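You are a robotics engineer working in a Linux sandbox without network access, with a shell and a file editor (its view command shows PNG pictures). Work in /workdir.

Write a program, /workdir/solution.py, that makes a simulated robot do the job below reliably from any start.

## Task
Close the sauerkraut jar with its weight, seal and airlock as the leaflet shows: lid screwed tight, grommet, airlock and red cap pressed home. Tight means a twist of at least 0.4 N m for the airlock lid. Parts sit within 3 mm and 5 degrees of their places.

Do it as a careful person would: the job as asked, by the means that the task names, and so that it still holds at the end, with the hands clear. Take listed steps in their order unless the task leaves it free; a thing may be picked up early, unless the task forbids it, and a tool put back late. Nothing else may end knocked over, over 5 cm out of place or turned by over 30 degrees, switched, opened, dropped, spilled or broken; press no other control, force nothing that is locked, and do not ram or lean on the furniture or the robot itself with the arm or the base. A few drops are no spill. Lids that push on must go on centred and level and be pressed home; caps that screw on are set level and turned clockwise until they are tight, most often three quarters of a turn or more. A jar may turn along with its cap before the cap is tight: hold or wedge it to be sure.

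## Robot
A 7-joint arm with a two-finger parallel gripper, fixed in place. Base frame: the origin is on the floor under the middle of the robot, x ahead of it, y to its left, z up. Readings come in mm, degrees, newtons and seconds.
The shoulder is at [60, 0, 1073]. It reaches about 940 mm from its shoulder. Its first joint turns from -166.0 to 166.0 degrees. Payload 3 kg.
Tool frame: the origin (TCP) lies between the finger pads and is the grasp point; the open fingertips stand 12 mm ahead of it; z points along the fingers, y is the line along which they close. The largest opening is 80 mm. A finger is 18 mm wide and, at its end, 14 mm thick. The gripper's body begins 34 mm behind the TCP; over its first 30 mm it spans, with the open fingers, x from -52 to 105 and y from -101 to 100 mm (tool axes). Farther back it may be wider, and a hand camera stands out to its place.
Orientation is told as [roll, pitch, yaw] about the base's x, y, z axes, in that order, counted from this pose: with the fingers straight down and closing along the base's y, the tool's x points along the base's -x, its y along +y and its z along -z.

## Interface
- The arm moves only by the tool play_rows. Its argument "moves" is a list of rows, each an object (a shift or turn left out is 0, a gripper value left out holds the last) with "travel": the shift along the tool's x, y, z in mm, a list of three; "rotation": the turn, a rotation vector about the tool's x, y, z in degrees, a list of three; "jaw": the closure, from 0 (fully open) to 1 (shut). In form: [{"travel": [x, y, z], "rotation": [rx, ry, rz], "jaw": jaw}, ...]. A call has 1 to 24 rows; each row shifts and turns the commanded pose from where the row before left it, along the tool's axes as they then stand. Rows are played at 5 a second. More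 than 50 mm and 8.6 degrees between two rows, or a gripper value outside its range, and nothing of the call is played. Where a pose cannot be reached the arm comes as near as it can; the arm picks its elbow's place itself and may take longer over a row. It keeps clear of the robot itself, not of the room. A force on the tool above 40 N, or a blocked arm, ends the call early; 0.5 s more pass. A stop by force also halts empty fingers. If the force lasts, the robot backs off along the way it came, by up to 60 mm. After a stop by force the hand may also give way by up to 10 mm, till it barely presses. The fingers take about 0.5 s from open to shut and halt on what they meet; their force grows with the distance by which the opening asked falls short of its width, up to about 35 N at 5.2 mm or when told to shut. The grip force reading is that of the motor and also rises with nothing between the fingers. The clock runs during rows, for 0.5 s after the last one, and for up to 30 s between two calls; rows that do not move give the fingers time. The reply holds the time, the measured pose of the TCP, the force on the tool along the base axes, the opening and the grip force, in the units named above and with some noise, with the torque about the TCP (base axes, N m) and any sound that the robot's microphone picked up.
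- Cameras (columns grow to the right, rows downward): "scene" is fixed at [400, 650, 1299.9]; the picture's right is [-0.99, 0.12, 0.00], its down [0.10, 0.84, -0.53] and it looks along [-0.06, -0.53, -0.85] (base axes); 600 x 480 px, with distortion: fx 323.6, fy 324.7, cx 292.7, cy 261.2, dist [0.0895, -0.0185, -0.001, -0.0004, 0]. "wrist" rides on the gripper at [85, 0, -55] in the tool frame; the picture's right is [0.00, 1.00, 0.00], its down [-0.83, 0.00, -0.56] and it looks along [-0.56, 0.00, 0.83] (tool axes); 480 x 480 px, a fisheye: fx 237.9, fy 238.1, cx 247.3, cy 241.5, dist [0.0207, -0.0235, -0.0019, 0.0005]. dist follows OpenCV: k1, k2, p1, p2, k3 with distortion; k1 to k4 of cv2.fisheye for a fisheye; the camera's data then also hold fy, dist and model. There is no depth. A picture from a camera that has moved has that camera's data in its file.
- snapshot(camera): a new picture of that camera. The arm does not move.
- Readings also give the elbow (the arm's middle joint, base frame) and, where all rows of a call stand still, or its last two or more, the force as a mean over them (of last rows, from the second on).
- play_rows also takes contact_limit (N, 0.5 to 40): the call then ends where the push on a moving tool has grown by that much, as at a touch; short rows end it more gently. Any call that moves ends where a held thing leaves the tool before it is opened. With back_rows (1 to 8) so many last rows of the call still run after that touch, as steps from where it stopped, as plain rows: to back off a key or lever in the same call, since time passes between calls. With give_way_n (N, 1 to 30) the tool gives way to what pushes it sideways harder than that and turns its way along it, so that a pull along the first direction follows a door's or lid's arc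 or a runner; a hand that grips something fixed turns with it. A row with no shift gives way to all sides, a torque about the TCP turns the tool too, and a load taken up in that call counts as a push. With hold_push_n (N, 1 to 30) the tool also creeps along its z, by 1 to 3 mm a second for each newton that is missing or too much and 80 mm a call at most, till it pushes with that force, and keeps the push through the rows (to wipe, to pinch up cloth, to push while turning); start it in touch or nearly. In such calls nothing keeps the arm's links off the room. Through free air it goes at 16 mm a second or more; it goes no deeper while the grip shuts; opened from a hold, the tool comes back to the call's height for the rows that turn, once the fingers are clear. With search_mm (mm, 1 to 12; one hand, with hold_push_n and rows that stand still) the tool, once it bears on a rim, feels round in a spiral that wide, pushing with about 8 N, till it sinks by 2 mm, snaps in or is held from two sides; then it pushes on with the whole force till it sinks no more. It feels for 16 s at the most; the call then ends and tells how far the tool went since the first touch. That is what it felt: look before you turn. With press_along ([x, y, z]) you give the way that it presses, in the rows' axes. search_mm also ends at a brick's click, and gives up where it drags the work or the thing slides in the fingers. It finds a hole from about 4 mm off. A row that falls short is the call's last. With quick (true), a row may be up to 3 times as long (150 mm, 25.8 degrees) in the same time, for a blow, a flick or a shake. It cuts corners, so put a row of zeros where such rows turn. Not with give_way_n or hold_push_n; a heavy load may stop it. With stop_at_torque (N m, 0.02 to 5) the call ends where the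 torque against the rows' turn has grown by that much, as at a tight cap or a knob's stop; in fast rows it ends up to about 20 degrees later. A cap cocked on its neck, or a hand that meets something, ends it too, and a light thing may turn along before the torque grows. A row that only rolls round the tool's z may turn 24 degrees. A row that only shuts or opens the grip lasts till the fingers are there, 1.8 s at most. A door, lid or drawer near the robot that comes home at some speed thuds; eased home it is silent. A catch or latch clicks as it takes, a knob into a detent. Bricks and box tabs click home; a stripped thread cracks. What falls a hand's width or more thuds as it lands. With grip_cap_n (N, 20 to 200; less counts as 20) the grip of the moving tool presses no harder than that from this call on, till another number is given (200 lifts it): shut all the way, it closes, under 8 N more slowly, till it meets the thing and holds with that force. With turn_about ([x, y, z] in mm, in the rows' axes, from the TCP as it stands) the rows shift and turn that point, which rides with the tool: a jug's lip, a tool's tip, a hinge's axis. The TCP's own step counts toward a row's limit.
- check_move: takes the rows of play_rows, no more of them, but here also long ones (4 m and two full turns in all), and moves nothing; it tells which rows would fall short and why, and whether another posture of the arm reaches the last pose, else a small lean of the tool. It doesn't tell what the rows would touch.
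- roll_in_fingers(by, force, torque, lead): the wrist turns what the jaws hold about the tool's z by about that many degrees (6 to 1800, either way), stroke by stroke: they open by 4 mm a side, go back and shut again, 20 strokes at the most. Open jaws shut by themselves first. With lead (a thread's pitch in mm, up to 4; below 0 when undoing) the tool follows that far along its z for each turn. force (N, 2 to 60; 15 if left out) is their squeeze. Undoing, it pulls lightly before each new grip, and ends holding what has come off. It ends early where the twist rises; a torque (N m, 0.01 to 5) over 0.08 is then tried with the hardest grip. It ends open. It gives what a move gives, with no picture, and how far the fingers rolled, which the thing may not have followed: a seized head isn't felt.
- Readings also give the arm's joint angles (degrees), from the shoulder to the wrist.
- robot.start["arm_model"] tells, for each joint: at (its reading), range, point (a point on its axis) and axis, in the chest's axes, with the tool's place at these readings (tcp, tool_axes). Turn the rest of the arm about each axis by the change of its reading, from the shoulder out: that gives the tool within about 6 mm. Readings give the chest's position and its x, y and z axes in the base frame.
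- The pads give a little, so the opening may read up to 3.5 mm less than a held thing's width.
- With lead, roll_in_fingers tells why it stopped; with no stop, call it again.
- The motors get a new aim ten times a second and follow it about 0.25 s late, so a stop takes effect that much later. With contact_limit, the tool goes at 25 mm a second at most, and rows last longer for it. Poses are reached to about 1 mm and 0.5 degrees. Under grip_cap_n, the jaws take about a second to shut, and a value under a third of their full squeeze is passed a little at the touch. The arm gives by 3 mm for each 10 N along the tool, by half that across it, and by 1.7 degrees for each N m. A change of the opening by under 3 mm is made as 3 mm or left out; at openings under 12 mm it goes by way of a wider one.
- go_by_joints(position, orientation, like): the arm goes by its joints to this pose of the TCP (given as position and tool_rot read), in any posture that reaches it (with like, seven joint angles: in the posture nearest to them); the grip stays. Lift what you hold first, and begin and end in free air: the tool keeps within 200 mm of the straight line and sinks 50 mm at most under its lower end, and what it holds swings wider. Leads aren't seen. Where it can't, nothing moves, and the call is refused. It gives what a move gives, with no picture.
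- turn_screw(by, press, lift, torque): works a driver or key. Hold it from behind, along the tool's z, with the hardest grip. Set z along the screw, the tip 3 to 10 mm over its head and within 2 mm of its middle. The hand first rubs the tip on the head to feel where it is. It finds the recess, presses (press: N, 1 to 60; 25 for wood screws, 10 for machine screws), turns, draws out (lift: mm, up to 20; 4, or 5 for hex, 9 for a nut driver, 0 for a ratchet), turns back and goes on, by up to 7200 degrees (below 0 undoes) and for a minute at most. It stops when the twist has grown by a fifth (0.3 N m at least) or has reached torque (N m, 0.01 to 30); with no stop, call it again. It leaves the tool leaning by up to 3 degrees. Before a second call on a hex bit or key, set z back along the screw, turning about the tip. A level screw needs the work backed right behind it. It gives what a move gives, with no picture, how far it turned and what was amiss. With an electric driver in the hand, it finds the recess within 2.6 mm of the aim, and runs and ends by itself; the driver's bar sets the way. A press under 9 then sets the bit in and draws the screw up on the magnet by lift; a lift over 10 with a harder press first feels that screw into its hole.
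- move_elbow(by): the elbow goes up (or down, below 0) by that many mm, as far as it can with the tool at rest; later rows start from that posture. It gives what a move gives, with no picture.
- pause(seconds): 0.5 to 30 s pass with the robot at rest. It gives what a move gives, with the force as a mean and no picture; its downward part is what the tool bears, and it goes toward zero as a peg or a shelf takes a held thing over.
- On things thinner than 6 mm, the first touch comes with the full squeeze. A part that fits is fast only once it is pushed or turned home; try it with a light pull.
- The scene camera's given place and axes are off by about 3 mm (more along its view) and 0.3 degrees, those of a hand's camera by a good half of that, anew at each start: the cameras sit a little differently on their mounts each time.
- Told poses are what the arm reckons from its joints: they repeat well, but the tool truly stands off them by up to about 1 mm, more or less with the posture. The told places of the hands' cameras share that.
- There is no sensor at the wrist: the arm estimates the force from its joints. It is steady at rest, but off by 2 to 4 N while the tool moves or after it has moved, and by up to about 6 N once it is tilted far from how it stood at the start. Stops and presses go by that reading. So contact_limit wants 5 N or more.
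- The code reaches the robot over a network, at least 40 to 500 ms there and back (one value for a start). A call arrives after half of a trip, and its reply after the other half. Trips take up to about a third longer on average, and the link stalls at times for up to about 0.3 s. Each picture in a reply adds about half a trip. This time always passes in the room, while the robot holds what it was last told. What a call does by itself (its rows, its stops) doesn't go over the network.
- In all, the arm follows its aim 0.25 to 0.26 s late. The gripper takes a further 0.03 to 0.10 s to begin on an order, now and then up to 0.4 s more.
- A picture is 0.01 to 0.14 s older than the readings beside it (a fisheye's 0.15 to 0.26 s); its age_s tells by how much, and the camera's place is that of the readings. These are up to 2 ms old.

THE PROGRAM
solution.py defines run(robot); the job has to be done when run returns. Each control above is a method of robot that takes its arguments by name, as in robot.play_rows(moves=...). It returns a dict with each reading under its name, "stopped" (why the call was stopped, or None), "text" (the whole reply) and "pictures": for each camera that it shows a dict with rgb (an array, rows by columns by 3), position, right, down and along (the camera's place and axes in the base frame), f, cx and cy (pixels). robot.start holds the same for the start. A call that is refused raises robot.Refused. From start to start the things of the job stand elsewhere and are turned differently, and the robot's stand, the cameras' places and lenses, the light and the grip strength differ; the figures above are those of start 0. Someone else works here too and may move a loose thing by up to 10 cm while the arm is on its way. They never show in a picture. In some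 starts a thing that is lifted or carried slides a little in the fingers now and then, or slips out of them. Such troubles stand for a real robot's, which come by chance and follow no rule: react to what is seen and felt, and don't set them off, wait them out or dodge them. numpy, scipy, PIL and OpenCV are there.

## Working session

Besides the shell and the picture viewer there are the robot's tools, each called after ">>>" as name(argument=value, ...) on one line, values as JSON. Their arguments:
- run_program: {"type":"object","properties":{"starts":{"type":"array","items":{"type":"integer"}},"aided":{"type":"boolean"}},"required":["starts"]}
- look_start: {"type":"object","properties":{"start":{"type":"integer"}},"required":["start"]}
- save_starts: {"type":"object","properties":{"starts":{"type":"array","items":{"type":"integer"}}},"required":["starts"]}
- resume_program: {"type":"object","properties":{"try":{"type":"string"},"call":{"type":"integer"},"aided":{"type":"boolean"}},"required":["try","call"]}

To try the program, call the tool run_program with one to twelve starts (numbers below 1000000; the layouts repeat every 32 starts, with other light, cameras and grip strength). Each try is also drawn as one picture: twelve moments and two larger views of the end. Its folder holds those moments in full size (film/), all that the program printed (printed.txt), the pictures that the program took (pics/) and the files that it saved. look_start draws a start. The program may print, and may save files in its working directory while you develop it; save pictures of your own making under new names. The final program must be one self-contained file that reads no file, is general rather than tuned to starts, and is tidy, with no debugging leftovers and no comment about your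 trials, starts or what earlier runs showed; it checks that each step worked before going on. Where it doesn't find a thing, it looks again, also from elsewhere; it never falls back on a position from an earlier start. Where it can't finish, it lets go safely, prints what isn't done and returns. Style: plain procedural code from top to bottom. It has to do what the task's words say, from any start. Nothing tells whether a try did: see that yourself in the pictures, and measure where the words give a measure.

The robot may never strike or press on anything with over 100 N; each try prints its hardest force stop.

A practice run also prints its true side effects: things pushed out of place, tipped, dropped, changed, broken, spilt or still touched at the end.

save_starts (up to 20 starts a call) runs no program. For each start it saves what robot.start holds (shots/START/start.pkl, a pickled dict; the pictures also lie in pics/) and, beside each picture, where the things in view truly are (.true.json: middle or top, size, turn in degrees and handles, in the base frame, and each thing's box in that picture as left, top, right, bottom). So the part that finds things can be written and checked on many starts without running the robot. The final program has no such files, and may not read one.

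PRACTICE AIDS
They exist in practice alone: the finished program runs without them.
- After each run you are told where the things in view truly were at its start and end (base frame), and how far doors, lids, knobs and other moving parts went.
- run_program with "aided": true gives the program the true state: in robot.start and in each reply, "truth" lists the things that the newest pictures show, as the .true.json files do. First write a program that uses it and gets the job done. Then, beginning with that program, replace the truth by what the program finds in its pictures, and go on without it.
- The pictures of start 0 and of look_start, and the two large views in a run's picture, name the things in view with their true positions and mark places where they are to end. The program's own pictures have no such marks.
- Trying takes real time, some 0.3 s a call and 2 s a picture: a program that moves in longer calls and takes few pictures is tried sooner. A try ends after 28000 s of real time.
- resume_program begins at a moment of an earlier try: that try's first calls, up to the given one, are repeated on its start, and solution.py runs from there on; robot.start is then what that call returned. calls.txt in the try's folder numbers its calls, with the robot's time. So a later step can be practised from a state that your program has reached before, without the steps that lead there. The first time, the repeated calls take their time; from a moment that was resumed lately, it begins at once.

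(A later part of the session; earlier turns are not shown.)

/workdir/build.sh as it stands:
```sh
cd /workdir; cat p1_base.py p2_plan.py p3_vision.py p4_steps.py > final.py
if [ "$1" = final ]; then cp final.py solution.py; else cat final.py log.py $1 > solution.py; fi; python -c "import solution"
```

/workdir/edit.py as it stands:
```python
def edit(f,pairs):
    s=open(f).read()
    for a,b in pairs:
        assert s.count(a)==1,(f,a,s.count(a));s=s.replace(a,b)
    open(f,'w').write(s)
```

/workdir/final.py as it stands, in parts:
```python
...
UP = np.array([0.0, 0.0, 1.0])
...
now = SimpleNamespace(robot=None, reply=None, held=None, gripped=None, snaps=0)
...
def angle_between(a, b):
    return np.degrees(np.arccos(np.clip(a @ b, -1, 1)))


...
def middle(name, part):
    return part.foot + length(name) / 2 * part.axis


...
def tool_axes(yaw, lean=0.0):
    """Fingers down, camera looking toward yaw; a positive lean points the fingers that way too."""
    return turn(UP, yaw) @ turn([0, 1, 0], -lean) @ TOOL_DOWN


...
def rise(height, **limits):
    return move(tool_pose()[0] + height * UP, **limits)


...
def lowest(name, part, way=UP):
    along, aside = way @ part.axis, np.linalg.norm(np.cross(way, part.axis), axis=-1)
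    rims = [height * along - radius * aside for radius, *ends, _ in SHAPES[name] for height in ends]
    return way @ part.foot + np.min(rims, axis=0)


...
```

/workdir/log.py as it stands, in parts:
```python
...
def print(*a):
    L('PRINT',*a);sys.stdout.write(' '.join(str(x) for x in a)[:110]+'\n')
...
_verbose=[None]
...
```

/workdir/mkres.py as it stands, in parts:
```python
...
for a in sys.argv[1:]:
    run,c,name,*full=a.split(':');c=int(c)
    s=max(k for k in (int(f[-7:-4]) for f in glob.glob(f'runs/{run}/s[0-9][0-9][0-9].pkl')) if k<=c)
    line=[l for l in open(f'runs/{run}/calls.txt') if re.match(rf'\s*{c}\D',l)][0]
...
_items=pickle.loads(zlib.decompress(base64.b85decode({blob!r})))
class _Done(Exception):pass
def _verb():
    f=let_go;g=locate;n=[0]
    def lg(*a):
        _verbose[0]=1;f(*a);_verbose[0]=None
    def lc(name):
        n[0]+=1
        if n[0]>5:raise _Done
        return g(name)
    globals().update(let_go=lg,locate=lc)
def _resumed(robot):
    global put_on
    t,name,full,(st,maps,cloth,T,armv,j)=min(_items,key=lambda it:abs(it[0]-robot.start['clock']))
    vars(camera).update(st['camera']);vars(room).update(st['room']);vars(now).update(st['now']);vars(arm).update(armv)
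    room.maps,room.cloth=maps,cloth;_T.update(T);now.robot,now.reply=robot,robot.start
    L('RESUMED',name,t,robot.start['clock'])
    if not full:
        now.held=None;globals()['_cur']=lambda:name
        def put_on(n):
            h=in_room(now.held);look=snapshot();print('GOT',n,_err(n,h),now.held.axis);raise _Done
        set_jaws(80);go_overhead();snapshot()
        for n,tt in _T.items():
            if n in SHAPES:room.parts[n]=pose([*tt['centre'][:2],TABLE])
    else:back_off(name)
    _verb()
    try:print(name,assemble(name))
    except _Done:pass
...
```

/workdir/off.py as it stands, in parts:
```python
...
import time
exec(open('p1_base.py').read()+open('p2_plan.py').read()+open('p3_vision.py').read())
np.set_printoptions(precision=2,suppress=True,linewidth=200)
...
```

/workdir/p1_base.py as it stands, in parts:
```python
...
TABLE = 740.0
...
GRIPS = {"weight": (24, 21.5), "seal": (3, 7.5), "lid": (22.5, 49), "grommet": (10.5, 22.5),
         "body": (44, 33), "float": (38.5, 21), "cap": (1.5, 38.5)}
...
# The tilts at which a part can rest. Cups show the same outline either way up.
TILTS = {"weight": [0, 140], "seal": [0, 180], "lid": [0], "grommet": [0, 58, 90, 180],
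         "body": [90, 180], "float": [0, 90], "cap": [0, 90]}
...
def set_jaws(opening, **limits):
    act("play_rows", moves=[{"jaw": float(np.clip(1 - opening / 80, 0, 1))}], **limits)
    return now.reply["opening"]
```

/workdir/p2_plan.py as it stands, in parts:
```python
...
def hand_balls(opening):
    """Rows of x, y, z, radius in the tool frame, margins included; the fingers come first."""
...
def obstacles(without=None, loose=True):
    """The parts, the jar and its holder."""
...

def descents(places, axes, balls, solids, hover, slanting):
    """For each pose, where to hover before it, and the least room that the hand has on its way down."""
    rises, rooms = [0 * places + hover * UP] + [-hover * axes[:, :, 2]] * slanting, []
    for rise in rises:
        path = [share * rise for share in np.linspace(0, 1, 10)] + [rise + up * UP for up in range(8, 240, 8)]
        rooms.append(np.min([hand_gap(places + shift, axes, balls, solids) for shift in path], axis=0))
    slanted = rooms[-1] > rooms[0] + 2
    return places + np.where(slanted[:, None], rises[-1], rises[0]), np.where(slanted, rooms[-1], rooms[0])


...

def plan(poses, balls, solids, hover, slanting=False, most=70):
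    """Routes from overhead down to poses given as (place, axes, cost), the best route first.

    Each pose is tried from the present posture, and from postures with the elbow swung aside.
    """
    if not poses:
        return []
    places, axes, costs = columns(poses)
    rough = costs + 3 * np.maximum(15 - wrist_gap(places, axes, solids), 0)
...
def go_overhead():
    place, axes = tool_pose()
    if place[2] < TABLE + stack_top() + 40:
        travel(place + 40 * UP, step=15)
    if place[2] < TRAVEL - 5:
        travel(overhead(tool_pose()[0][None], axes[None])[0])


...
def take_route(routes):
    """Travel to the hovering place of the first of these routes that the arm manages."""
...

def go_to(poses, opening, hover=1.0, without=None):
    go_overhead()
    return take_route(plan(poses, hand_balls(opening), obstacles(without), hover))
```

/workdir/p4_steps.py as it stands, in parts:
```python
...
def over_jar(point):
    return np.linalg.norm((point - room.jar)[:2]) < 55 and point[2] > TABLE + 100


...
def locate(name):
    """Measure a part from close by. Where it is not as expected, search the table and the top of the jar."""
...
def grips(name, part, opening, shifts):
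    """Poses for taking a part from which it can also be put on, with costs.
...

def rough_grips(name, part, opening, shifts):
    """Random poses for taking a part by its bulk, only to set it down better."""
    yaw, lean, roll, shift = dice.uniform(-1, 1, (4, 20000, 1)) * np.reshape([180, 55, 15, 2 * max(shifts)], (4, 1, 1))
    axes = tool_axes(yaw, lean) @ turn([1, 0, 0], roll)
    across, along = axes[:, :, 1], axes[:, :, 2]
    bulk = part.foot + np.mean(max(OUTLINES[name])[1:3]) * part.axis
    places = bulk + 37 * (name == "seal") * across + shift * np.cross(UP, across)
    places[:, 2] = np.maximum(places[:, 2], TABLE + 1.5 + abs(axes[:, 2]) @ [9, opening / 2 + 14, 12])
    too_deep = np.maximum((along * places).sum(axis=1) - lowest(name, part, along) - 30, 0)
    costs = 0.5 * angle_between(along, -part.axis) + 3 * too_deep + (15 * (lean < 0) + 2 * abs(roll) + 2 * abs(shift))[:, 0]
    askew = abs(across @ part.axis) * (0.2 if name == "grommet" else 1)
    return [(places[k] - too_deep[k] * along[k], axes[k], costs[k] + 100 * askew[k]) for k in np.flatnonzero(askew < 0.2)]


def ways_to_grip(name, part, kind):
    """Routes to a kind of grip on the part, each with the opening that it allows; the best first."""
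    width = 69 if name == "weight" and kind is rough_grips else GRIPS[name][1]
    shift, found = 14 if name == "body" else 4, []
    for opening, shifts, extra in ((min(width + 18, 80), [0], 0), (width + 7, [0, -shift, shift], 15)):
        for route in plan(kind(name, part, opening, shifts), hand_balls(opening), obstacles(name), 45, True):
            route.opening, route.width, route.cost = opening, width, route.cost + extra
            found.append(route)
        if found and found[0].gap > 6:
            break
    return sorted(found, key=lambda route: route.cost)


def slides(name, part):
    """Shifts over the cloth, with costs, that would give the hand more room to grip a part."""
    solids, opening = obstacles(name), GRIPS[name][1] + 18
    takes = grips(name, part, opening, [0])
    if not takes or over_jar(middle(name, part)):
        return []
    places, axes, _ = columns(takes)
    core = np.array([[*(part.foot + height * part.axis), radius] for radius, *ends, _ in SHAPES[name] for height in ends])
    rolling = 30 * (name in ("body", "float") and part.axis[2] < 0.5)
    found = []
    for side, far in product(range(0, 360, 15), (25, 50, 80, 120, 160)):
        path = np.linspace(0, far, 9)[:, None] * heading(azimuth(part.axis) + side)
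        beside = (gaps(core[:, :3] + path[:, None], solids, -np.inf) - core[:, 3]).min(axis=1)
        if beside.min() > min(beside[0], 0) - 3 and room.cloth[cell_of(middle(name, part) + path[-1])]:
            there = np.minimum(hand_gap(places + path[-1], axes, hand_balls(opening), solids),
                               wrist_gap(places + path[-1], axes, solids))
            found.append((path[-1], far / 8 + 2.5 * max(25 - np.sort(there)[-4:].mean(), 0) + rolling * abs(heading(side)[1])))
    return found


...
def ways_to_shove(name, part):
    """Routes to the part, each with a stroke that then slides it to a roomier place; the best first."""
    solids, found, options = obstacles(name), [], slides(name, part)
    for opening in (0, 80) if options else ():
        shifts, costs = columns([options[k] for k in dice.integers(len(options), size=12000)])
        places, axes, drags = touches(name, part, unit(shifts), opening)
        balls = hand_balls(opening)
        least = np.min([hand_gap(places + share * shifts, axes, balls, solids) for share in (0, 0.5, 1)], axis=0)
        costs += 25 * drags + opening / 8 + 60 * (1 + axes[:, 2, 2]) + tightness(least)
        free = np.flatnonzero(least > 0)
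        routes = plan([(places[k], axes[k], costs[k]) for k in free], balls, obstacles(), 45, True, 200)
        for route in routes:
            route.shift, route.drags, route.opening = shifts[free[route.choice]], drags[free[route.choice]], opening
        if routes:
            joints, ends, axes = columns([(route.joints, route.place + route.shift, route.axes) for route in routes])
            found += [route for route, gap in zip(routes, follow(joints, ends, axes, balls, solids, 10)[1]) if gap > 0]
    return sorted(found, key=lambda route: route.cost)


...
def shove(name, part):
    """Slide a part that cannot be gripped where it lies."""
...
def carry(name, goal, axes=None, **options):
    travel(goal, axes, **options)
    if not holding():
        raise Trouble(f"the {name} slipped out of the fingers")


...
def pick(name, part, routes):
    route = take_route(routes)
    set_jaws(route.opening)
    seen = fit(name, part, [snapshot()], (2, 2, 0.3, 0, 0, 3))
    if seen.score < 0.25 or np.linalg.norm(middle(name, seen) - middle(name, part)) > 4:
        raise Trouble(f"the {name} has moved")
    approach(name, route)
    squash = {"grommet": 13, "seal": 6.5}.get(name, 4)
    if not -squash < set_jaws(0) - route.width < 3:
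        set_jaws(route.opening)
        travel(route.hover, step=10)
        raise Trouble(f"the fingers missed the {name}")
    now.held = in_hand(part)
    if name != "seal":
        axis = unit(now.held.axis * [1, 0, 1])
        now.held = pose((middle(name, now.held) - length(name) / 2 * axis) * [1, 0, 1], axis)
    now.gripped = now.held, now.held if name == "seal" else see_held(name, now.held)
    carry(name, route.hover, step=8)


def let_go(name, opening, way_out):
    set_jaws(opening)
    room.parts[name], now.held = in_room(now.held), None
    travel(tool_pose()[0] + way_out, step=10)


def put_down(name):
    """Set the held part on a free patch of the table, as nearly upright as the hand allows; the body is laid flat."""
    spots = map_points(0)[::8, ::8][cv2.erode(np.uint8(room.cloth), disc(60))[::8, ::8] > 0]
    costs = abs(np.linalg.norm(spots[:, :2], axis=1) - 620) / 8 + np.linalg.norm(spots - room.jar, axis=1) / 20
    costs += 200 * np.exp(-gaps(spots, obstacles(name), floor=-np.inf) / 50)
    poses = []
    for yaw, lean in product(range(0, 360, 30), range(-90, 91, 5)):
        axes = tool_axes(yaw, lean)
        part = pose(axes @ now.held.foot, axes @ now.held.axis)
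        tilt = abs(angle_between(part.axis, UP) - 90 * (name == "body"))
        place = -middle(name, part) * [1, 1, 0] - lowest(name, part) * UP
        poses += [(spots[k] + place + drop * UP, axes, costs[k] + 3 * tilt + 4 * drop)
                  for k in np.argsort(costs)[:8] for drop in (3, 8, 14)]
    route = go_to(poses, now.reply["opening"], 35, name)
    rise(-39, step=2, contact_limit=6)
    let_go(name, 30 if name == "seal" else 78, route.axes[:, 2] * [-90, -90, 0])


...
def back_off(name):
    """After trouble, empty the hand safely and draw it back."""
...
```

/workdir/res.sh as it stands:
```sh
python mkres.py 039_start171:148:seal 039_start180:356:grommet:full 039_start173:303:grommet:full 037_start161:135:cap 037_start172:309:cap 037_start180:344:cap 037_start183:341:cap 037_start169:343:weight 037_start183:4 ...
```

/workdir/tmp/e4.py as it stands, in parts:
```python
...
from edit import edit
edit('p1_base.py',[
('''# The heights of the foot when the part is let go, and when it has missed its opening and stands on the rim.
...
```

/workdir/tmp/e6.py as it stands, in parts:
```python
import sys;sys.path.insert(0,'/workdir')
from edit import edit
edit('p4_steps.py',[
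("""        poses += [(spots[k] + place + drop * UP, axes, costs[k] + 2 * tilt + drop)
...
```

```bash
cd /workdir && cat > tmp/e7.py <<'E'
import sys;sys.path.insert(0,'/workdir')
from edit import edit
edit('p2_plan.py',[
("""def descents(places, axes, balls, solids, hover, slanting):
    \"\"\"For each pose, where to hover before it, and the least room that the hand has on its way down.\"\"\"
    rises, rooms = [0 * places + hover * UP] + [-hover * axes[:, :, 2]] * slanting, []
""","""def descents(places, axes, balls, solids, hover, ways):
    \"\"\"For each pose, where to hover before it, and the least room that the hand has on its way down.\"\"\"
    rises, rooms = [hover * (0 * places + UP if way == "plumb" else -axes[:, :, 2]) for way in ways], []
"""),
("def plan(poses, balls, solids, hover, slanting=False, most=70):","def plan(poses, balls, solids, hover, ways=(\"plumb\", \"slanted\"), most=70):"),
("balls, solids, hover, slanting)\n        order","balls, solids, hover, ways)\n        order"),
("""def go_to(poses, opening, hover=1.0, without=None):
    go_overhead()
    return take_route(plan(poses, hand_balls(opening), obstacles(without), hover))""",
"""def go_to(poses, opening, hover=1.0, without=None, way="plumb"):
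    go_overhead()
    return take_route(plan(poses, hand_balls(opening), obstacles(without), hover, [way]))"""),
])
edit('p4_steps.py',[
("hand_balls(opening), obstacles(name), 45, True):","hand_balls(opening), obstacles(name), 45):"),
("balls, obstacles(), 45, True, 200)","balls, obstacles(), 45, most=200)"),
("""def rough_grips(name, part, opening, shifts):""","""def wrong_tilt(name, uprightness):
    \"\"\"How far a part is from the way it lies best: the body flat, all others upright.\"\"\"
    return abs(np.degrees(np.arccos(np.clip(uprightness, -1, 1))) - 90 * (name == "body"))


def tilt_left(name, part, places, axes):
    \"\"\"For each grip, how near the hand can bring the part to its best tilt with the part on the table.\"\"\"
    balls, left = hand_balls(80), []
    for lean in range(-90, 91, 5):
        up = tool_axes(0, lean)[2]
        height = (axes @ up * places).sum(axis=1) - lowest(name, part, axes @ up)
        lacking = (balls[:, 3] - balls[:, :3] @ up).max() - height
        left.append(wrong_tilt(name, axes @ up @ part.axis) + np.maximum(lacking, 0))
    return np.min(left, axis=0)


def rough_grips(name, part, opening, shifts):"""),
("""    costs = 0.5 * angle_between(along, -part.axis) + 3 * too_deep + (15 * (lean < 0) + 2 * abs(roll) + 2 * abs(shift))[:, 0]
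    askew = abs(across @ part.axis) * (0.2 if name == "grommet" else 1)
    return [(places[k] - too_deep[k] * along[k], axes[k], costs[k] + 100 * askew[k]) for k in np.flatnonzero(askew < 0.2)]
""","""    places -= too_deep[:, None] * along
    askew = abs(across @ part.axis) * (0.2 if name == "grommet" else 1)
    costs = 3 * np.maximum(tilt_left(name, part, places, axes), 30) + 0.3 * angle_between(along, -part.axis)
    costs += 3 * too_deep + 100 * askew + 2 * abs(roll[:, 0]) + abs(shift[:, 0])
    return [(places[k], axes[k], costs[k]) for k in np.flatnonzero(askew < 0.2)]
"""),
("""        tilt = abs(angle_between(part.axis, UP) - 90 * (name == "body"))
""",""),
("""costs[k] + 3 * tilt + 4 * drop)
                  for k in np.argsort(costs)[:8] for drop in (3, 8, 14)]
    route = go_to(poses, now.reply["opening"], 35, name)
    rise(-39, step=2, contact_limit=6)
    let_go(name, 30 if name == "seal" else 78, route.axes[:, 2] * [-90, -90, 0])
""","""costs[k] + 5 * wrong_tilt(name, part.axis[2]) + 5 * drop)
                  for k in np.argsort(costs)[:8] for drop in (3, 7, 12)]
    route = go_to(poses, 80, 75, name, "slanted")
    carry(name, route.place + 3 * UP, step=10)
    rise(-6, step=2, contact_limit=6)
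    let_go(name, 30 if name == "seal" else 78, route.hover - route.place)
"""),
("shift, found = 14 if name == \"body\" else 4, []\n    for opening, shifts, extra in ((min(width + 18, 80), [0], 0),","shift, found = 14 if name == \"body\" else 4, []\n    for opening, shifts, extra in ((min(width + 18, 80), [0], 0),"),
("np.reshape([180, 55, 15, 2 * max(shifts)], (4, 1, 1))","np.reshape([180, 55, 15, 8], (4, 1, 1))"),
])
E
python tmp/e7.py && sed -i 's/039_start171:148:seal /039_start171:148:seal:full /' res.sh && sh res.sh && grep -n "shifts" p4_steps.py | head -20
```

```text
146:def grips(name, part, opening, shifts):
154:    for lean, yaw, shift in product(np.arange(-90, 91, 7.5), range(0, 360, 15), shifts):
188:def rough_grips(name, part, opening, shifts):
208:    for opening, shifts, extra in ((min(width + 18, 80), [0], 0), (width + 7, [0, -shift, shift], 15)):
209:        for route in plan(kind(name, part, opening, shifts), hand_balls(opening), obstacles(name), 45):
256:        shifts, costs = columns([options[k] for k in dice.integers(len(options), size=12000)])
257:        places, axes, drags = touches(name, part, unit(shifts), opening)
259:        least = np.min([hand_gap(places + share * shifts, axes, balls, solids) for share in (0, 0.5, 1)], axis=0)
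264:            route.shift, route.drags, route.opening = shifts[free[route.choice]], drags[free[route.choice]], opening
```

>>> resume_program(try="037_start161", call=135, aided=true)

```text
start 161: the program ran to its end; ended at 423 s after 113 calls; force stops 0; side effects: kj cap is still touched; picture: runs/045_start161/film.png
truly, at the start (base frame, mm): glass pickling weight middle [825.0, 250.0, 758.0], turned 95.0 degrees; jar seal middle [581.0, 276.0, 746.0], turned -163.0 degrees; airlock float middle [668.0, 277.0, 765.0], turned -47.0 degrees; airlock lid middle [773.0, -181.0, 758.0], turned -28.0 degrees; rubber grommet middle [811.0, 101.0, 749.0], turned -80.0 degrees; airlock body middle [872.0, 2.0, 757.0], turned -74.0 degrees; airlock cap middle [662.0, 135.0, 746.0], turned -172.0 degrees; sauerkraut jar middle [695.0, 0.0, 832.0], turned -90.0 degrees
truly, at the end (base frame, mm): glass pickling weight middle [825.0, 250.0, 758.0], turned 95.0 degrees; jar seal middle [581.0, 276.0, 746.0], turned -163.0 degrees; airlock float middle [667.0, 271.0, 765.0], turned -19.0 degrees; airlock lid middle [773.0, -181.0, 758.0], turned -28.0 degrees; rubber grommet middle [811.0, 101.0, 749.0], turned -80.0 degrees; airlock body middle [872.0, 2.0, 757.0], turned -74.0 degrees; airlock cap middle [528.0, -310.0, 805.0], turned -180.0 degrees; sauerkraut jar middle [695.0, 0.0, 832.0], turned -90.0 degrees; drying block middle [895.0, -160.0, 752.0], turned -90.0 degrees
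GOT cap err [ 0.1 -0.1 -0.8] tilt 90.0/90 [-0.9  0.  -0.5]
```

>>> resume_program(try="039_start171", call=148, aided=true)

```text
start 171: the program ran to its end; ended at 339 s after 52 calls; force stops 0; side effects: none; picture: runs/046_start171/film.png
truly, at the start (base frame, mm): glass pickling weight middle [471.0, 450.0, 758.0], turned 31.0 degrees; jar seal middle [737.0, 443.0, 746.0], turned 40.0 degrees; airlock float middle [631.0, 510.0, 765.0], turned -11.0 degrees; airlock lid middle [632.0, 36.0, 758.0], turned 179.0 degrees; rubber grommet middle [819.0, 49.0, 749.0], turned 68.0 degrees; airlock body middle [654.0, 157.0, 757.0], turned 41.0 degrees; airlock cap middle [564.0, 448.0, 746.0], turned -150.0 degrees; sauerkraut jar middle [595.0, 300.0, 832.0], turned -90.0 degrees
truly, at the end (base frame, mm): glass pickling weight middle [595.0, 300.0, 884.0], turned 15.0 degrees; jar seal middle [595.0, 299.0, 912.0], turned 22.0 degrees; airlock float middle [631.0, 510.0, 765.0], turned -11.0 degrees; airlock lid middle [632.0, 36.0, 758.0], turned 179.0 degrees; rubber grommet middle [819.0, 49.0, 749.0], turned 68.0 degrees; airlock body middle [654.0, 157.0, 757.0], turned 41.0 degrees; airlock cap middle [564.0, 448.0, 746.0], turned -150.0 degrees; sauerkraut jar middle [595.0, 300.0, 832.0], turned -90.0 degrees; drying block middle [795.0, 140.0, 752.0], turned -90.0 degrees
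seal True
```

```bash
cd /workdir && cat > rl.sh <<'E'
for r in $(ls -d runs/* | tail -$1); do echo $r; grep -vE " fit |found" $r/log.txt | grep -E -A2 ">> put_down|>> let_go|PRINT|>> shove" | grep -vE "^--|back_off|put_down|END|slant (0|15|30) "| cut -c1-140 | head -${2:-24}; done
E
sh rl.sh 2
```

```text
runs/045_start161
[31 266s]  plan 1.4s n=69 cost 534 gap 6 slant 60 joints False [-27. 39. 11. 120. -97. 62. -26.]
[36 280s] >> let_go cap foot [-137.7 -275.6  20.2] err [-0.9 -0.6 -0.4] tilt 95.3/95 true [-137 -282 760]
[37 281s]  . [ 557.2 -273.  766.4] F [-1.7 0.  2.5] Tz 0.22 78.4 [-143 -305 747] 179  
[38 283s]  . [ 557.1 -207.8 804.3] F [-1.3 -0.7 2.4] Tz 0.1 78.4 [-143 -305 747] 180  
[66 337s]  plan 1.8s n=83 cost 537 gap 7 slant 60 joints False [ -28.  37.  7. 124. -101.  58. -23.]
[71 352s] >> let_go cap foot [-169.3 -306.6  21.3] err [-0.4 -0.6 0.6] tilt 96.2/96 true [-169 -313 760]
[72 353s]  . [ 525.5 -305.1 768. ] F [-1.7 -0.1 3.4] Tz 0.08 78.0 [-166 -311 760] 90  
[73 355s]  . [ 525.5 -240.1 805.8] F [-1.  0.3 3.4] Tz -0.12 78.0 [-166 -311 760] 90  
[113 423s] PRINT GOT cap err [ 0.1 -0.1 -0.8] tilt 90.0/90 [-0.9 0. -0.5]
runs/046_start171
[4 264s] >> let_go seal foot [-229.1 186.   0.7] err [-0.2 0.7 0.2] tilt 0.4/0 true [-229 185 747]
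[8 270s] >> assemble seal
[39 321s] >> let_go seal foot [ 0.  0.1 172.1] err [-0.  0.8 -0.4] tilt 0.3/1 true [ 0 -1 919]
[40 322s]  . [563.3 280.6 928.3] F [ 2.1 -1.1 0.5] Tz 0.06 17.7 [ 0 -1 912] 0  
[41 323s]  . [562.8 280. 958.2] F [ 1.5 -1.  0.7] Tz -0.15 17.7 [ 0 -1 912] 0  
[52 338s] PRINT seal True
```

```bash
cd /workdir && python - <<'E'
s=open('mkres.py').read()
s=s.replace("    _verb()\n","""    if name.startswith('flip'):return flips(name[4:])
    _verb()
""").replace("class _Done(Exception):pass\n","""class _Done(Exception):pass
def flips(name):
    global wrong_tilt
    globals()['_cur']=lambda:name
    f=let_go
    def lg(*a):
        _verbose[0]=1;f(*a);_verbose[0]=None
    globals().update(let_go=lg)
    for k in range(6):
        try:
            part=locate(name);go_overhead();sign=-1 if part.axis[2]>0.7 else 1
            wrong_tilt=lambda n,u:np.degrees(np.arccos(np.clip(sign*u,-1,1)))
            r=ways_to_grip(name,part,rough_grips)
            if not r:shove(name,part);continue
            pick(name,part,r);put_down(name)
        except Trouble as e:
            print(e);back_off(name)
            if 'nowhere' in str(e):return
""").replace("    if not full:","    if name.startswith('flip'):pass\n    elif not full:")
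open('mkres.py','w').write(s)
E
sed -i 's/039_start171:148:seal:full /039_start171:93:flipseal /' res.sh && sh res.sh
```

```text
(no output)
```

>>> resume_program(try="039_start171", call=93, aided=true)

```text
start 171: the program ran to its end; ended at 576 s after 236 calls; force stops 0; side effects: none; picture: runs/047_start171/film.png
truly, at the start (base frame, mm): glass pickling weight middle [471.0, 450.0, 758.0], turned 31.0 degrees; jar seal middle [737.0, 443.0, 746.0], turned 40.0 degrees; airlock float middle [631.0, 510.0, 765.0], turned -11.0 degrees; airlock lid middle [632.0, 36.0, 758.0], turned 179.0 degrees; rubber grommet middle [819.0, 49.0, 749.0], turned 68.0 degrees; airlock body middle [654.0, 157.0, 757.0], turned 41.0 degrees; airlock cap middle [564.0, 448.0, 746.0], turned -150.0 degrees; sauerkraut jar middle [595.0, 300.0, 832.0], turned -90.0 degrees
truly, at the end (base frame, mm): glass pickling weight middle [595.0, 300.0, 884.0], turned 15.0 degrees; jar seal middle [369.0, 489.0, 782.0], turned -138.0 degrees; airlock float middle [631.0, 510.0, 765.0], turned -11.0 degrees; airlock lid middle [632.0, 36.0, 758.0], turned 179.0 degrees; rubber grommet middle [819.0, 49.0, 749.0], turned 68.0 degrees; airlock body middle [654.0, 157.0, 757.0], turned 41.0 degrees; airlock cap middle [564.0, 448.0, 746.0], turned -150.0 degrees; sauerkraut jar middle [595.0, 300.0, 832.0], turned -90.0 degrees; drying block middle [795.0, 140.0, 752.0], turned -90.0 degrees
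the seal is nowhere to be seen
```

```bash
cd /workdir && sh rl.sh 1 40
```

```text
runs/047_start171
[25 197s]  plan 2.0s n=63 cost 493 gap 4 slant 75 joints False [ 85. 47. -7. 108. -63. 80. -26.]
[30 214s] >> let_go seal foot [-223.7 182.5  42.4] err [-5.3 5.5 0.9] tilt 94.5/90 true [-224 180 781]
[31 214s]  . [338.7 457.5 782.4] F [ 0.9 -0.8 -0.7] Tz 0.05 29.9 [-185 158 746] 0  
[32 217s]  . [275.8 493.5 801.8] F [ 1.2 -2. -1.7] Tz -0.09 29.9 [-185 158 746] 0  
[71 289s]  plan 2.1s n=59 cost 457 gap 2 slant 80 joints False [ 58.  42.  18. 126. -108.  87. -16.]
[76 305s] >> let_go seal foot [-222.2 186.1  42.9] err [ 0.4 -0.3 -3.5] tilt 102.7/102 true [-229 186 785]
[77 306s]  . [355.3 449.1 785.5] F [-1.4 -2.5 -0.3] Tz 0.32 29.7 [-245 188 778] 123  
[78 308s]  . [280.4 448.5 798.8] F [ 0.1 -3.2 -2.4] Tz 0.14 29.7 [-334 183 782] 94  
[133 411s]  plan 2.1s n=66 cost 453 gap 3 slant 80 joints False [ 54. 72. 36. 72. -71. 128. -19.]
[138 428s] >> let_go seal foot [-226.5 180.5  43. ] err [ 1.4 -0.4 -4.6] tilt 104.1/97 true [-231 186 786]
[139 429s]  . [327.1 477.1 786.3] F [ 1.8 -2.4 0.1] Tz -0.11 29.9 [-226 189 782] 98  
[140 431s]  . [290.8 540.8 799.5] F [ 2.2 0.2 -0.8] Tz -0.44 29.9 [-226 189 782] 98  
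[235 575s] PRINT the seal is nowhere to be seen
```

```bash
cd /workdir && cat > tmp/e8.py <<'E'
import sys;sys.path.insert(0,'/workdir')
from edit import edit
edit('p1_base.py',[('"seal": [0, 180]','"seal": [0, 95, 180]')])
edit('p4_steps.py',[
("""def rough_grips(name, part, opening, shifts):""","""def bulk_width(name, part):
    \"\"\"The seal is taken by its wall, unless it has to be turned over: then a finger inside would hook it.\"\"\"
    return {"weight": 69, "seal": 72 if part.axis[2] < -0.7 else GRIPS["seal"][1]}.get(name, GRIPS[name][1])


def rough_grips(name, part, opening, shifts):"""),
("""    places = bulk + 37 * (name == "seal") * across + shift * np.cross(UP, across)
    places[:, 2] = np.maximum(places[:, 2], TABLE + 1.5 + abs""","""    places = bulk + 37 * (bulk_width(name, part) < 10) * across + shift * np.cross(UP, across)
    floor = TABLE + (4.5 if bulk_width(name, part) > 70 else 1.5)
    places[:, 2] = np.maximum(places[:, 2], floor + abs"""),
("width = 69 if name == \"weight\" and kind is rough_grips else GRIPS[name][1]","width = bulk_width(name, part) if kind is rough_grips else GRIPS[name][1]"),
("""    squash = {"grommet": 13, "seal": 6.5}.get(name, 4)
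    if not -squash < set_jaws(0) - route.width < 3:""","""    squash = {"grommet": 13, "seal": 6.5}.get(name, 4) if route.width < 70 else 70
    if not -squash < set_jaws(0) - route.width < 3:"""),
("let_go(name, 30 if name == \"seal\" else 78,","let_go(name, 30 if now.reply[\"opening\"] < 10 else 80,"),
])
s=open('mkres.py').read()
s=s.replace("    for k in range(6):","    sign=1\n    for k in range(8):").replace("sign=-1 if part.axis[2]>0.7 else 1","sign=-1 if part.axis[2]>0.7 else 1 if part.axis[2]<-0.7 else sign")
open('mkres.py','w').write(s)
E
python tmp/e8.py && sh res.sh
```

```text
(no output)
```

>>> resume_program(try="039_start171", call=93, aided=true)

```text
start 171: the program ran to its end; ended at 476 s after 183 calls; force stops 0; side effects: kj seal on the floor; picture: runs/048_start171/film.png
truly, at the start (base frame, mm): glass pickling weight middle [471.0, 450.0, 758.0], turned 31.0 degrees; jar seal middle [737.0, 443.0, 746.0], turned 40.0 degrees; airlock float middle [631.0, 510.0, 765.0], turned -11.0 degrees; airlock lid middle [632.0, 36.0, 758.0], turned 179.0 degrees; rubber grommet middle [819.0, 49.0, 749.0], turned 68.0 degrees; airlock body middle [654.0, 157.0, 757.0], turned 41.0 degrees; airlock cap middle [564.0, 448.0, 746.0], turned -150.0 degrees; sauerkraut jar middle [595.0, 300.0, 832.0], turned -90.0 degrees
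truly, at the end (base frame, mm): glass pickling weight middle [595.0, 300.0, 884.0], turned 15.0 degrees; airlock float middle [631.0, 510.0, 765.0], turned -11.0 degrees; airlock lid middle [632.0, 36.0, 758.0], turned 179.0 degrees; rubber grommet middle [819.0, 49.0, 749.0], turned 68.0 degrees; airlock body middle [654.0, 157.0, 757.0], turned 41.0 degrees; airlock cap middle [564.0, 448.0, 746.0], turned -150.0 degrees; sauerkraut jar middle [595.0, 300.0, 832.0], turned -90.0 degrees; drying block middle [795.0, 140.0, 752.0], turned -90.0 degrees
stopped in row 20: the held thing left the tool; the commanded pose is now the measured one
the seal is nowhere to be seen
```

```bash
cd /workdir && sh rl.sh 1 40; grep shut $(ls -d runs/* | tail -1)/log.txt
```

```text
runs/048_start171
[25 199s]  plan 2.3s n=65 cost 496 gap 3 slant 75 joints False [ 85. 47. -7. 108. -63. 80. -26.]
[26 206s]  . [ 277.8 495.7 1101.2] F [ 1.4 -1.1 -0.5] Tz -0.08 0.0 [-187 -45 746] 0 HEARD thud STOP row 20: the held thing left the tool; th
[26 206s] PRINT stopped in row 20: the held thing left the tool; the commanded pose is now the measured one
[80 308s]  plan 2.3s n=49 cost 448 gap 3 slant 80 joints True [ 68. 65. 13. 74. -54. 116. -24.]
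[85 324s] >> let_go seal foot [-224.9 181.  42.7] err [ 1.9 0.1 -5.9] tilt 105.1/105 true [-230 186 787]
[86 325s]  . [328.9 476.5 786.4] F [ 0.8 -1.9 -0.1] Tz -0.08 30.1 [-236 201 778] 121  
[87 327s]  . [291.1 540.6 798.8] F [ 1.5 -1.6 -2.1] Tz -0.28 30.1 [-288 278 780] 83  
[182 475s] PRINT the seal is nowhere to be seen
[22 194s]  shut 7.8 28.7
[77 303s]  shut 8.1 29.1
```

```bash
cd /workdir && sed -i 's/039_start171:93:flipseal /039_start171:175:seal:full 028_start163:150:seal /' res.sh && ls runs/028_start163 | grep -E "^s[0-9]" | tr '\n' ' '; grep -E ">>|thud|found" runs/028_start163/log.txt | cut -c1-150 | sed -n 8,20p; sed -i 's/ 028_start163:150:seal / /' res.sh; sh res.sh
```

```text
s045.pkl s058.pkl s068.pkl s084.pkl s094.pkl s119.pkl s133.pkl s141.pkl s144.pkl s187.pkl s200.pkl s213.pkl s226.pkl s239.pkl s252.pkl s265.pkl s278.pkl s291.pkl s304.pkl s317.pkl [94 176s] >> put_on weight
[105 197s] >> let_go weight foot [ 0.7  0.3 126.8] err [ 0. -0.3 0.8] tilt 0.1/0 true [ 1  0 884]
[119 220s] >> assemble seal
[131 245s]  found v24 seal 0.85 [480. 425. 747.] err [ 0.9 -0.1 0.8] tilt 0.0/0
[133 252s] >> pick seal
[141 266s] >> put_on seal
[144 272s]  . [ 558.4 305.1 1098.9] F [ 1.4 1.3 -0.8] Tz -0.18 0.0 [-53 413 785] 78 HEARD thud, thud STOP row 3: the held thing left the tool; the com
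[144 272s] >> back_off seal
[156 294s]  found v27
[174 325s]  found v31 seal 0.57 [686. 636. 746.] err [ 1.2 -1.1 0.5] tilt 180.0/180
[185 349s]  found v33 seal 0.88 [685. 636. 747.] err [ 0.4 -0.5 0.7] tilt 180.0/180
[187 356s] >> shove seal
[187 356s] >> back_off seal
```

>>> resume_program(try="039_start171", call=175, aided=true)

```text
start 171: the program ran to its end; ended at 368 s after 39 calls; force stops 1, the hardest at 42 N; side effects: none; picture: runs/049_start171/film.png
truly, at the start (base frame, mm): glass pickling weight middle [471.0, 450.0, 758.0], turned 31.0 degrees; jar seal middle [737.0, 443.0, 746.0], turned 40.0 degrees; airlock float middle [631.0, 510.0, 765.0], turned -11.0 degrees; airlock lid middle [632.0, 36.0, 758.0], turned 179.0 degrees; rubber grommet middle [819.0, 49.0, 749.0], turned 68.0 degrees; airlock body middle [654.0, 157.0, 757.0], turned 41.0 degrees; airlock cap middle [564.0, 448.0, 746.0], turned -150.0 degrees; sauerkraut jar middle [595.0, 300.0, 832.0], turned -90.0 degrees
truly, at the end (base frame, mm): glass pickling weight middle [595.0, 300.0, 884.0], turned 15.0 degrees; jar seal middle [595.0, 300.0, 912.0], turned 22.0 degrees; airlock float middle [631.0, 510.0, 765.0], turned -11.0 degrees; airlock lid middle [632.0, 36.0, 758.0], turned 179.0 degrees; rubber grommet middle [819.0, 49.0, 749.0], turned 68.0 degrees; airlock body middle [654.0, 157.0, 757.0], turned 41.0 degrees; airlock cap middle [564.0, 448.0, 746.0], turned -150.0 degrees; sauerkraut jar middle [595.0, 300.0, 832.0], turned -90.0 degrees; drying block middle [795.0, 140.0, 752.0], turned -90.0 degrees
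seal True
```

```bash
cd /workdir && sh rl.sh 1 40; grep -E "shut|found" $(ls -d runs/* | tail -1)/log.txt
```

```text
runs/049_start171
[39 368s] PRINT seal True
[11 323s]  found v2
[29 349s]  found v6 seal 0.02 [808. 82. 806.] err [ 212.7 -218.4 -105.9] tilt 95.0/0
```

```bash
cd /workdir && python - <<'E'
s=open('mkres.py').read()
s=s.replace("c=int(c)\n","off=int(c.split('+')[0]) if '+' in c else 0;c=eval(c)\n").replace("if k<=c)","if k<=c-off)").replace("    sign=1\n","    sign=-1\n")
open('mkres.py','w').write(s)
E
sed -i 's/039_start171:175:seal:full /047_start171:93+140:flipseal /' res.sh; sh res.sh; sed -n 233p runs/047_start171/calls.txt
```

```text
233 430.7 s play_rows
```

>>> resume_program(try="047_start171", call=233, aided=true)

```text
start 171: the program ran to its end; ended at 1271 s after 436 calls; force stops 0; side effects: kj seal is still touched; picture: runs/050_start171/film.png
truly, at the start (base frame, mm): glass pickling weight middle [471.0, 450.0, 758.0], turned 31.0 degrees; jar seal middle [737.0, 443.0, 746.0], turned 40.0 degrees; airlock float middle [631.0, 510.0, 765.0], turned -11.0 degrees; airlock lid middle [632.0, 36.0, 758.0], turned 179.0 degrees; rubber grommet middle [819.0, 49.0, 749.0], turned 68.0 degrees; airlock body middle [654.0, 157.0, 757.0], turned 41.0 degrees; airlock cap middle [564.0, 448.0, 746.0], turned -150.0 degrees; sauerkraut jar middle [595.0, 300.0, 832.0], turned -90.0 degrees
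truly, at the end (base frame, mm): glass pickling weight middle [595.0, 300.0, 884.0], turned 15.0 degrees; jar seal middle [273.0, 538.0, 783.0], turned 61.0 degrees; airlock float middle [631.0, 510.0, 765.0], turned -11.0 degrees; airlock lid middle [632.0, 36.0, 758.0], turned 179.0 degrees; rubber grommet middle [819.0, 49.0, 749.0], turned 68.0 degrees; airlock body middle [654.0, 157.0, 757.0], turned 41.0 degrees; airlock cap middle [566.0, 440.0, 746.0], turned -148.0 degrees; sauerkraut jar middle [595.0, 300.0, 832.0], turned -90.0 degrees
stopped in row 7: the held thing left the tool; the commanded pose is now the measured one
```

```bash
cd /workdir && sh rl.sh 1 40; grep -E "shut|found" $(ls -d runs/* | tail -1)/log.txt | head -20
```

```text
runs/050_start171
[55 533s]  plan 2.1s n=69 cost 470 gap 3 slant 75 joints False [ 77. 51.  1. 99. -68. 86. -28.]
[60 549s]  . [354.8 492. 786.9] F [ 1.3 -1.8 -0.7] Tz -0.16 32.7 [-228 185 780] 84  STOP row 3: the force on the tool changed by as much as 
[60 549s] >> let_go seal foot [-234.8 189.5  44.6] err [-1.2 0.9 5.7] tilt 80.4/84 true [-228 185 780]
[61 550s]  . [355. 491.9 786.8] F [ 0.8 -2.7 -2.3] Tz -0.03 80.0 [-208 169 746] 0  
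[62 552s]  . [291.7 527.7 806.3] F [ 0.5 -1.9 -1.4] Tz -0.11 80.0 [-208 169 746] 0  
[101 625s]  . [ 349.8 456. 1099.7] F [ 0.7 -2.1 1.6] Tz -0.02 0.0 [-296 219 746] 0 HEARD thud STOP row 7: the held thing left the tool; the 
[101 625s] PRINT stopped in row 7: the held thing left the tool; the commanded pose is now the measured one
[139 698s]  plan 2.0s n=62 cost 445 gap 4 slant 80 joints False [ 73. 50.  8. 105. -72. 93. -23.]
[144 713s] >> let_go seal foot [-223.4 182.3  43.1] err [-0.9 0.1 -6.5] tilt 104.0/101 true [-228 185 788]
[145 714s]  . [338.4 458.6 787.4] F [ 0.6 -1.5 -2.2] Tz -0.05 30.1 [-241 197 779] 120  
[146 716s]  . [274.3 495.7 800.5] F [ 2.2 -1.5 -1.5] Tz -0.12 30.1 [-323 237 782] 86  
[201 820s]  plan 1.7s n=64 cost 445 gap 3 slant 80 joints False [ 77. 49.  3. 105. -70. 91. -23.]
[206 837s] >> let_go seal foot [-223.9 182.9  43.1] err [ 0.7 -0.2 -5.5] tilt 104.1/103 true [-230 186 787]
[207 838s]  . [338.5 458.7 786.9] F [ 2. -2. -1.7] Tz -0.03 30.1 [-242 197 779] 121  
[208 840s]  . [273.9 495.7 800. ] F [ 2.3 -2.4 -0.4] Tz -0.06 30.1 [-327 239 782] 80  
[262 937s]  plan 2.1s n=72 cost 462 gap 4 slant 80 joints False [ 72. 50.  8. 105. -73. 94. -22.]
[267 953s] >> let_go seal foot [-224.  182.  42.4] err [ 1.5 -0.1 -5.7] tilt 100.1/99 true [-231 185 787]
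[268 954s]  . [338.3 458. 787.6] F [ 2. -0.2 -1.5] Tz -0.12 29.9 [-245 192 779] 120  
[269 956s]  . [273.7 494.9 800.9] F [-0.4 -2.1 -3.2] Tz 0.05 29.9 [-310 224 781] 91  
[351 1098s]  plan 1.8s n=71 cost 453 gap 2 slant 80 joints False [ 66. 51. 15. 105. -76. 98. -22.]
[356 1113s] >> let_go seal foot [-223.3 183.1  42.9] err [-16.9 27.9 -15.5] tilt 102.7/99 true [-212 158 797]
[357 1114s]  . [337.9 459.2 786. ] F [ 2.2 -2.1 -1.4] Tz -0.03 30.4 [-207 186 774] 134  
[358 1116s]  . [273.7 495.8 799.8] F [ 1.8 -1.3 -2.3] Tz -0.18 30.4 [-277 211 780] 117  
[397 1189s]  plan 2.0s n=45 cost 459 gap 7 slant 75 joints False [ 61. 53. 20. 99. -79. 97. -26.]
[402 1204s] >> let_go seal foot [-234.6 188.9  39.6] err [-1.1 -0.6 -0.4] tilt 80.9/81 true [-228 186 781]
[403 1205s]  . [354.4 492.7 786.2] F [ 1.5 -1.4 -1.8] Tz -0.14 79.8 [-213 177 747] 0  
[404 1207s]  . [291.9 529.8 805.8] F [-0.1 -1.8 -3.3] Tz -0.04 79.8 [-213 177 746] 0  
[429 1253s]  plan 2.0s n=50 cost 457 gap 4 slant 80 joints False [ 59. 52. 23. 105. -81. 102. -21.]
[434 1268s] >> let_go seal foot [-222.3 182.8  43.4] err [ 2.1 -0.4 -5.9] tilt 101.5/100 true [-230 186 788]
[435 1269s]  . [338.9 458.9 787.8] F [ 0.7 -2.5 -2.1] Tz 0.08 30.4 [-244 194 779] 120  
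[436 1271s]  . [274.2 495.5 801.4] F [ 0.8 -2.8 -0.8] Tz 0.0 30.4 [-324 239 783] 84  
[13 457s]  found v2
[31 480s]  found v6 seal 0.47 [497. 544. 747.] err [-0.8 1.1 1. ] tilt 180.0/180
[42 504s]  found v8 seal 0.90 [497. 543. 747.] err [-0.5 0.3 1.3] tilt 180.0/180
[52 527s]  shut 33.1 28.7
[75 574s]  found v11 seal 0.86 [386. 469. 747.] err [-0.9 -0.1 0.9] tilt 0.0/0
[88 599s]  found v13 seal 0.86 [386. 469. 747.] err [-0.8 -0.1 1.1] tilt 0.0/0
[98 620s]  shut 8.1 29.1
[113 645s]  found v16 seal 0.87 [300. 520. 747.] err [0.7 0.9 1.3] tilt 0.0/0
[126 669s]  found v18 seal 0.85 [299. 519. 747.] err [0.3 0.1 1.1] tilt 0.0/0
[136 692s]  shut 8.5 29.2
[159 739s]  found v21 seal 0.17 [533. 488. 781.] err [-28.6 -9.9 33.3] tilt 95.0/2
[177 767s]  found v25 seal 0.63 [562. 498. 747.] err [-0.2 0. -0.7] tilt 0.0/2
[188 791s]  found v27 seal 0.79 [562. 498. 748.] err [ 0.2 -0.1 0.1] tilt 0.0/2
[198 815s]  shut 8.1 29.8
[221 863s]  found v30 seal 0.17 [519. 516. 781.] err [-28. -16.3 35.2] tilt 95.0/0
[239 891s]  found v34 seal 0.66 [547. 532. 746.] err [-0.4 0.  0.5] tilt 0.0/0
[250 914s]  found v36 seal 0.87 [547. 532. 747.] err [-0.1 -0.2 1. ] tilt 0.0/0
[259 932s]  shut 7.8 28.9
[282 979s]  found v39 seal 0.05 [447. 406. 781.] err [109.1 -47.3 -82.5] tilt 95.0/80
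[300 1007s]  found v43 seal 0.05 [784. 178. 783.] err [ 496.4 -518.2 -289.5] tilt 95.0/81
```

```bash
cd /workdir && cat > tmp/e9.py <<'E'
import sys;sys.path.insert(0,'/workdir')
from edit import edit
edit('p4_steps.py',[
("""    squash = {"grommet": 13, "seal": 6.5}.get(name, 4) if route.width < 70 else 70
""","""    squash = {"grommet": 13, "seal": 0.87 * route.width}.get(name, 4)
"""),
("""    takes = grips(name, part, opening, [0])
    if not takes or over_jar(middle(name, part)):
        return []
""","""    takes = grips(name, part, opening, [0])
    if not takes:
        opening = min(bulk_width(name, part) + 18, 80)
        takes = sorted(rough_grips(name, part, opening, [0]), key=lambda take: take[2])[:200]
    if not takes or over_jar(middle(name, part)):
        return []
"""),
])
E
python tmp/e9.py; sh res.sh
```

```text
(no output)
```

>>> resume_program(try="037_start169", call=343, aided=true)

```text
start 169: the program ran to its end; ended at 1337 s after 392 calls; force stops 0; side effects: none; picture: runs/051_start169/film.png
truly, at the start (base frame, mm): glass pickling weight middle [637.0, 149.0, 758.0], turned 85.0 degrees; jar seal middle [749.0, 252.0, 746.0], turned -46.0 degrees; airlock float middle [759.0, 42.0, 765.0], turned 7.0 degrees; airlock lid middle [596.0, -163.0, 758.0], turned -128.0 degrees; rubber grommet middle [780.0, -129.0, 749.0], turned -19.0 degrees; airlock body middle [723.0, -234.0, 757.0], turned 34.0 degrees; airlock cap middle [448.0, 323.0, 746.0], turned 40.0 degrees; sauerkraut jar middle [645.0, 0.0, 832.0], turned -90.0 degrees
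truly, at the end (base frame, mm): glass pickling weight middle [527.0, -311.0, 775.0], turned 180.0 degrees; jar seal middle [688.0, 89.0, 768.0], turned 54.0 degrees; airlock float middle [783.0, 206.0, 751.0], turned -60.0 degrees; airlock lid middle [713.0, -161.0, 758.0], turned -89.0 degrees; rubber grommet middle [780.0, -129.0, 749.0], turned -19.0 degrees; airlock body middle [723.0, -234.0, 757.0], turned 34.0 degrees; airlock cap middle [510.0, 211.0, 746.0], turned 41.0 degrees
Trouble with the weight: the weight is nowhere to be seen
Trouble with the weight: the weight is nowhere to be seen
Trouble with the weight: the weight is nowhere to be seen
Trouble with the weight: the weight is nowhere to be seen
```

>>> resume_program(try="037_start180", call=251, aided=true)

```text
start 180: the program ran to its end; ended at 755 s after 192 calls; force stops 0; side effects: none; picture: runs/052_start180/film.png
truly, at the start (base frame, mm): glass pickling weight middle [588.0, 478.0, 758.0], turned -117.0 degrees; jar seal middle [649.0, 355.0, 746.0], turned 44.0 degrees; airlock float middle [492.0, 372.0, 765.0], turned 58.0 degrees; airlock lid middle [591.0, -43.0, 758.0], turned 130.0 degrees; rubber grommet middle [739.0, 77.0, 749.0], turned -50.0 degrees; airlock body middle [784.0, 243.0, 757.0], turned 41.0 degrees; airlock cap middle [804.0, 335.0, 746.0], turned 67.0 degrees; sauerkraut jar middle [595.0, 150.0, 832.0], turned -90.0 degrees; drying block middle [795.0, -10.0, 752.0], turned -90.0 degrees
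truly, at the end (base frame, mm): glass pickling weight middle [588.0, 479.0, 758.0], turned -117.0 degrees; jar seal middle [570.0, 393.0, 746.0], turned 68.0 degrees; airlock lid middle [593.0, -24.0, 758.0], turned 131.0 degrees; rubber grommet middle [608.0, 93.0, 789.0], turned -17.0 degrees; airlock body middle [784.0, 243.0, 757.0], turned 41.0 degrees; pickles jar middle [1030.0, -370.0, 802.0], turned -90.0 degrees; green beans jar middle [1020.0, -470.0, 802.0], turned -90.0 degrees
Trouble with the grommet: there is no clear way
Trouble with the grommet: there is no clear way
Trouble with the grommet: there is no clear way
Trouble with the grommet: there is no clear way
Trouble with the grommet: there is no clear way
```

>>> resume_program(try="039_start173", call=303, aided=true)

```text
start 173: the program ran to its end; ended at 698 s after 105 calls; force stops 0; side effects: none; picture: runs/053_start173/film.png
truly, at the start (base frame, mm): glass pickling weight middle [592.0, 240.0, 758.0], turned 88.0 degrees; jar seal middle [768.0, 60.0, 746.0], turned 131.0 degrees; airlock float middle [390.0, 134.0, 765.0], turned 67.0 degrees; airlock lid middle [665.0, -94.0, 758.0], turned 83.0 degrees; rubber grommet middle [768.0, 191.0, 749.0], turned -164.0 degrees; airlock body middle [698.0, -221.0, 757.0], turned -26.0 degrees; airlock cap middle [684.0, 283.0, 746.0], turned -114.0 degrees; sauerkraut jar middle [595.0, 50.0, 832.0], turned -90.0 degrees
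truly, at the end (base frame, mm): glass pickling weight middle [596.0, 50.0, 884.0], turned 69.0 degrees; airlock float middle [390.0, 134.0, 765.0], turned 67.0 degrees; airlock lid middle [595.0, 50.0, 921.0], turned -107.0 degrees; rubber grommet middle [595.0, 50.0, 941.0], turned 42.0 degrees; airlock body middle [698.0, -221.0, 757.0], turned -26.0 degrees; airlock cap middle [684.0, 283.0, 746.0], turned -114.0 degrees; sauerkraut jar middle [595.0, 50.0, 832.0], turned -94.0 degrees; drying block middle [795.0, -110.0, 752.0], turned -90.0 degrees
Trouble with the grommet: stopped in row 19: the held thing left the tool; the commanded pose is now the measu
grommet True
```

```bash
cd /workdir && sh rl.sh 3 20; for r in $(ls -d runs/* | tail -3); do grep -E "shut|found" $r/log.txt | head -4| cut -c1-120; done
```

```text
runs/051_start169
[30 694s]  plan 2.0s n=89 cost 424 gap 4 slant 40 joints False [ -20.  49. -29.  95.  49.  81. -162.]
[34 708s]  . [ 525.9 -328.9 786.9] F [0.4 0.5 1.4] Tz 0.32 68.3 [-119 -309 774] 93  STOP row 3: the force on the tool changed by as much as 
[34 708s] >> let_go weight foot [-118.4 -332.2  40.4] err [ 0. -5.8 12.2] tilt 71.1/93 true [-119 -309 774]
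[35 709s]  . [ 526.1 -328.3 786.8] F [0.9 0.5 0.5] Tz 0.19 80.1 [-118 -311 775] 90  
[36 712s]  . [ 526.4 -376.7 844.2] F [ 1.6 2.8 -1.1] Tz 0.12 80.1 [-118 -311 775] 90  
[134 884s] PRINT Trouble with the weight: the weight is nowhere to be seen
[219 1032s] PRINT Trouble with the weight: the weight is nowhere to be seen
[305 1183s] PRINT Trouble with the weight: the weight is nowhere to be seen
[390 1330s] PRINT Trouble with the weight: the weight is nowhere to be seen
runs/052_start180
[88 566s] PRINT Trouble with the grommet: there is no clear way
[132 633s] PRINT Trouble with the grommet: there is no clear way
[170 693s] >> shove grommet
[170 693s]  plan 4.0s n=0
[170 693s]  plan 3.7s n=0
[170 693s] PRINT Trouble with the grommet: there is no clear way
[181 725s] >> shove grommet
[181 725s]  plan 3.6s n=0
[181 725s]  plan 3.6s n=0
[181 725s] PRINT Trouble with the grommet: there is no clear way
[192 755s] >> shove grommet
[192 755s]  plan 3.5s n=0
[192 755s]  plan 3.7s n=0
[192 755s] PRINT Trouble with the grommet: there is no clear way
runs/053_start173
[42 585s]  . [493.7 320.4 875.5] F [ 1.6 -1.5 1.6] Tz 0.14 0.0 [-134 217 755] 156 HEARD thud STOP row 19: the held thing left the tool; the 
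[42 585s] PRINT Trouble with the grommet: stopped in row 19: the held thing left the tool; the commanded pose is now the measured one
[92 678s] >> let_go grommet foot [ 0.2  1. 191.1] err [ 0.6 1.1 -0.4] tilt 0.6/0 true [ 0  0 941]
[93 679s]  . [595.8 52. 956.7] F [ 0.7 -1.4 0.3] Tz 0.08 37.2 [ 0  0 941] 0  
[94 680s]  . [595.5 52. 986.3] F [ 0.1 -1.2 -1.4] Tz -0.15 37.2 [ 0  0 941] 0  
[105 697s] PRINT grommet True
[16 664s]  found v3 weight 0.57 [641. 162. 760.] err [ 4.1 13.  2.3] tilt 165.6/0
[25 687s]  shut 68.9 38.2
[49 734s]  found v7 weight 0.06 [ 538. -308. 761.] err [ 11.1  3.2 -14.3] tilt 140.0/90
[67 763s]  found v11 weight 0.21 [ 518. -327. 761.] err [ -8.8 -15.9 -13.9] tilt 140.0/90
[16 441s]  found v3
[29 468s]  found v5
[42 494s]  found v7
[60 522s]  found v11 grommet 0.23 [ 998. -383. 751.] err [ 389.5 -476.4 -37.9] tilt 58.0/180
[12 521s]  found v2 grommet 0.85 [854. 160. 752.] err [0.1 0.7 0.7] tilt 90.0/90
[25 545s]  found v4 grommet 0.77 [855. 160. 752.] err [0.5 0.8 0.8] tilt 90.0/90
[35 569s]  shut 13.5 30.9
[56 610s]  found v8 grommet 0.74 [432. 254. 750.] err [ 0.5 0.8 -0.3] tilt 58.0/57
```

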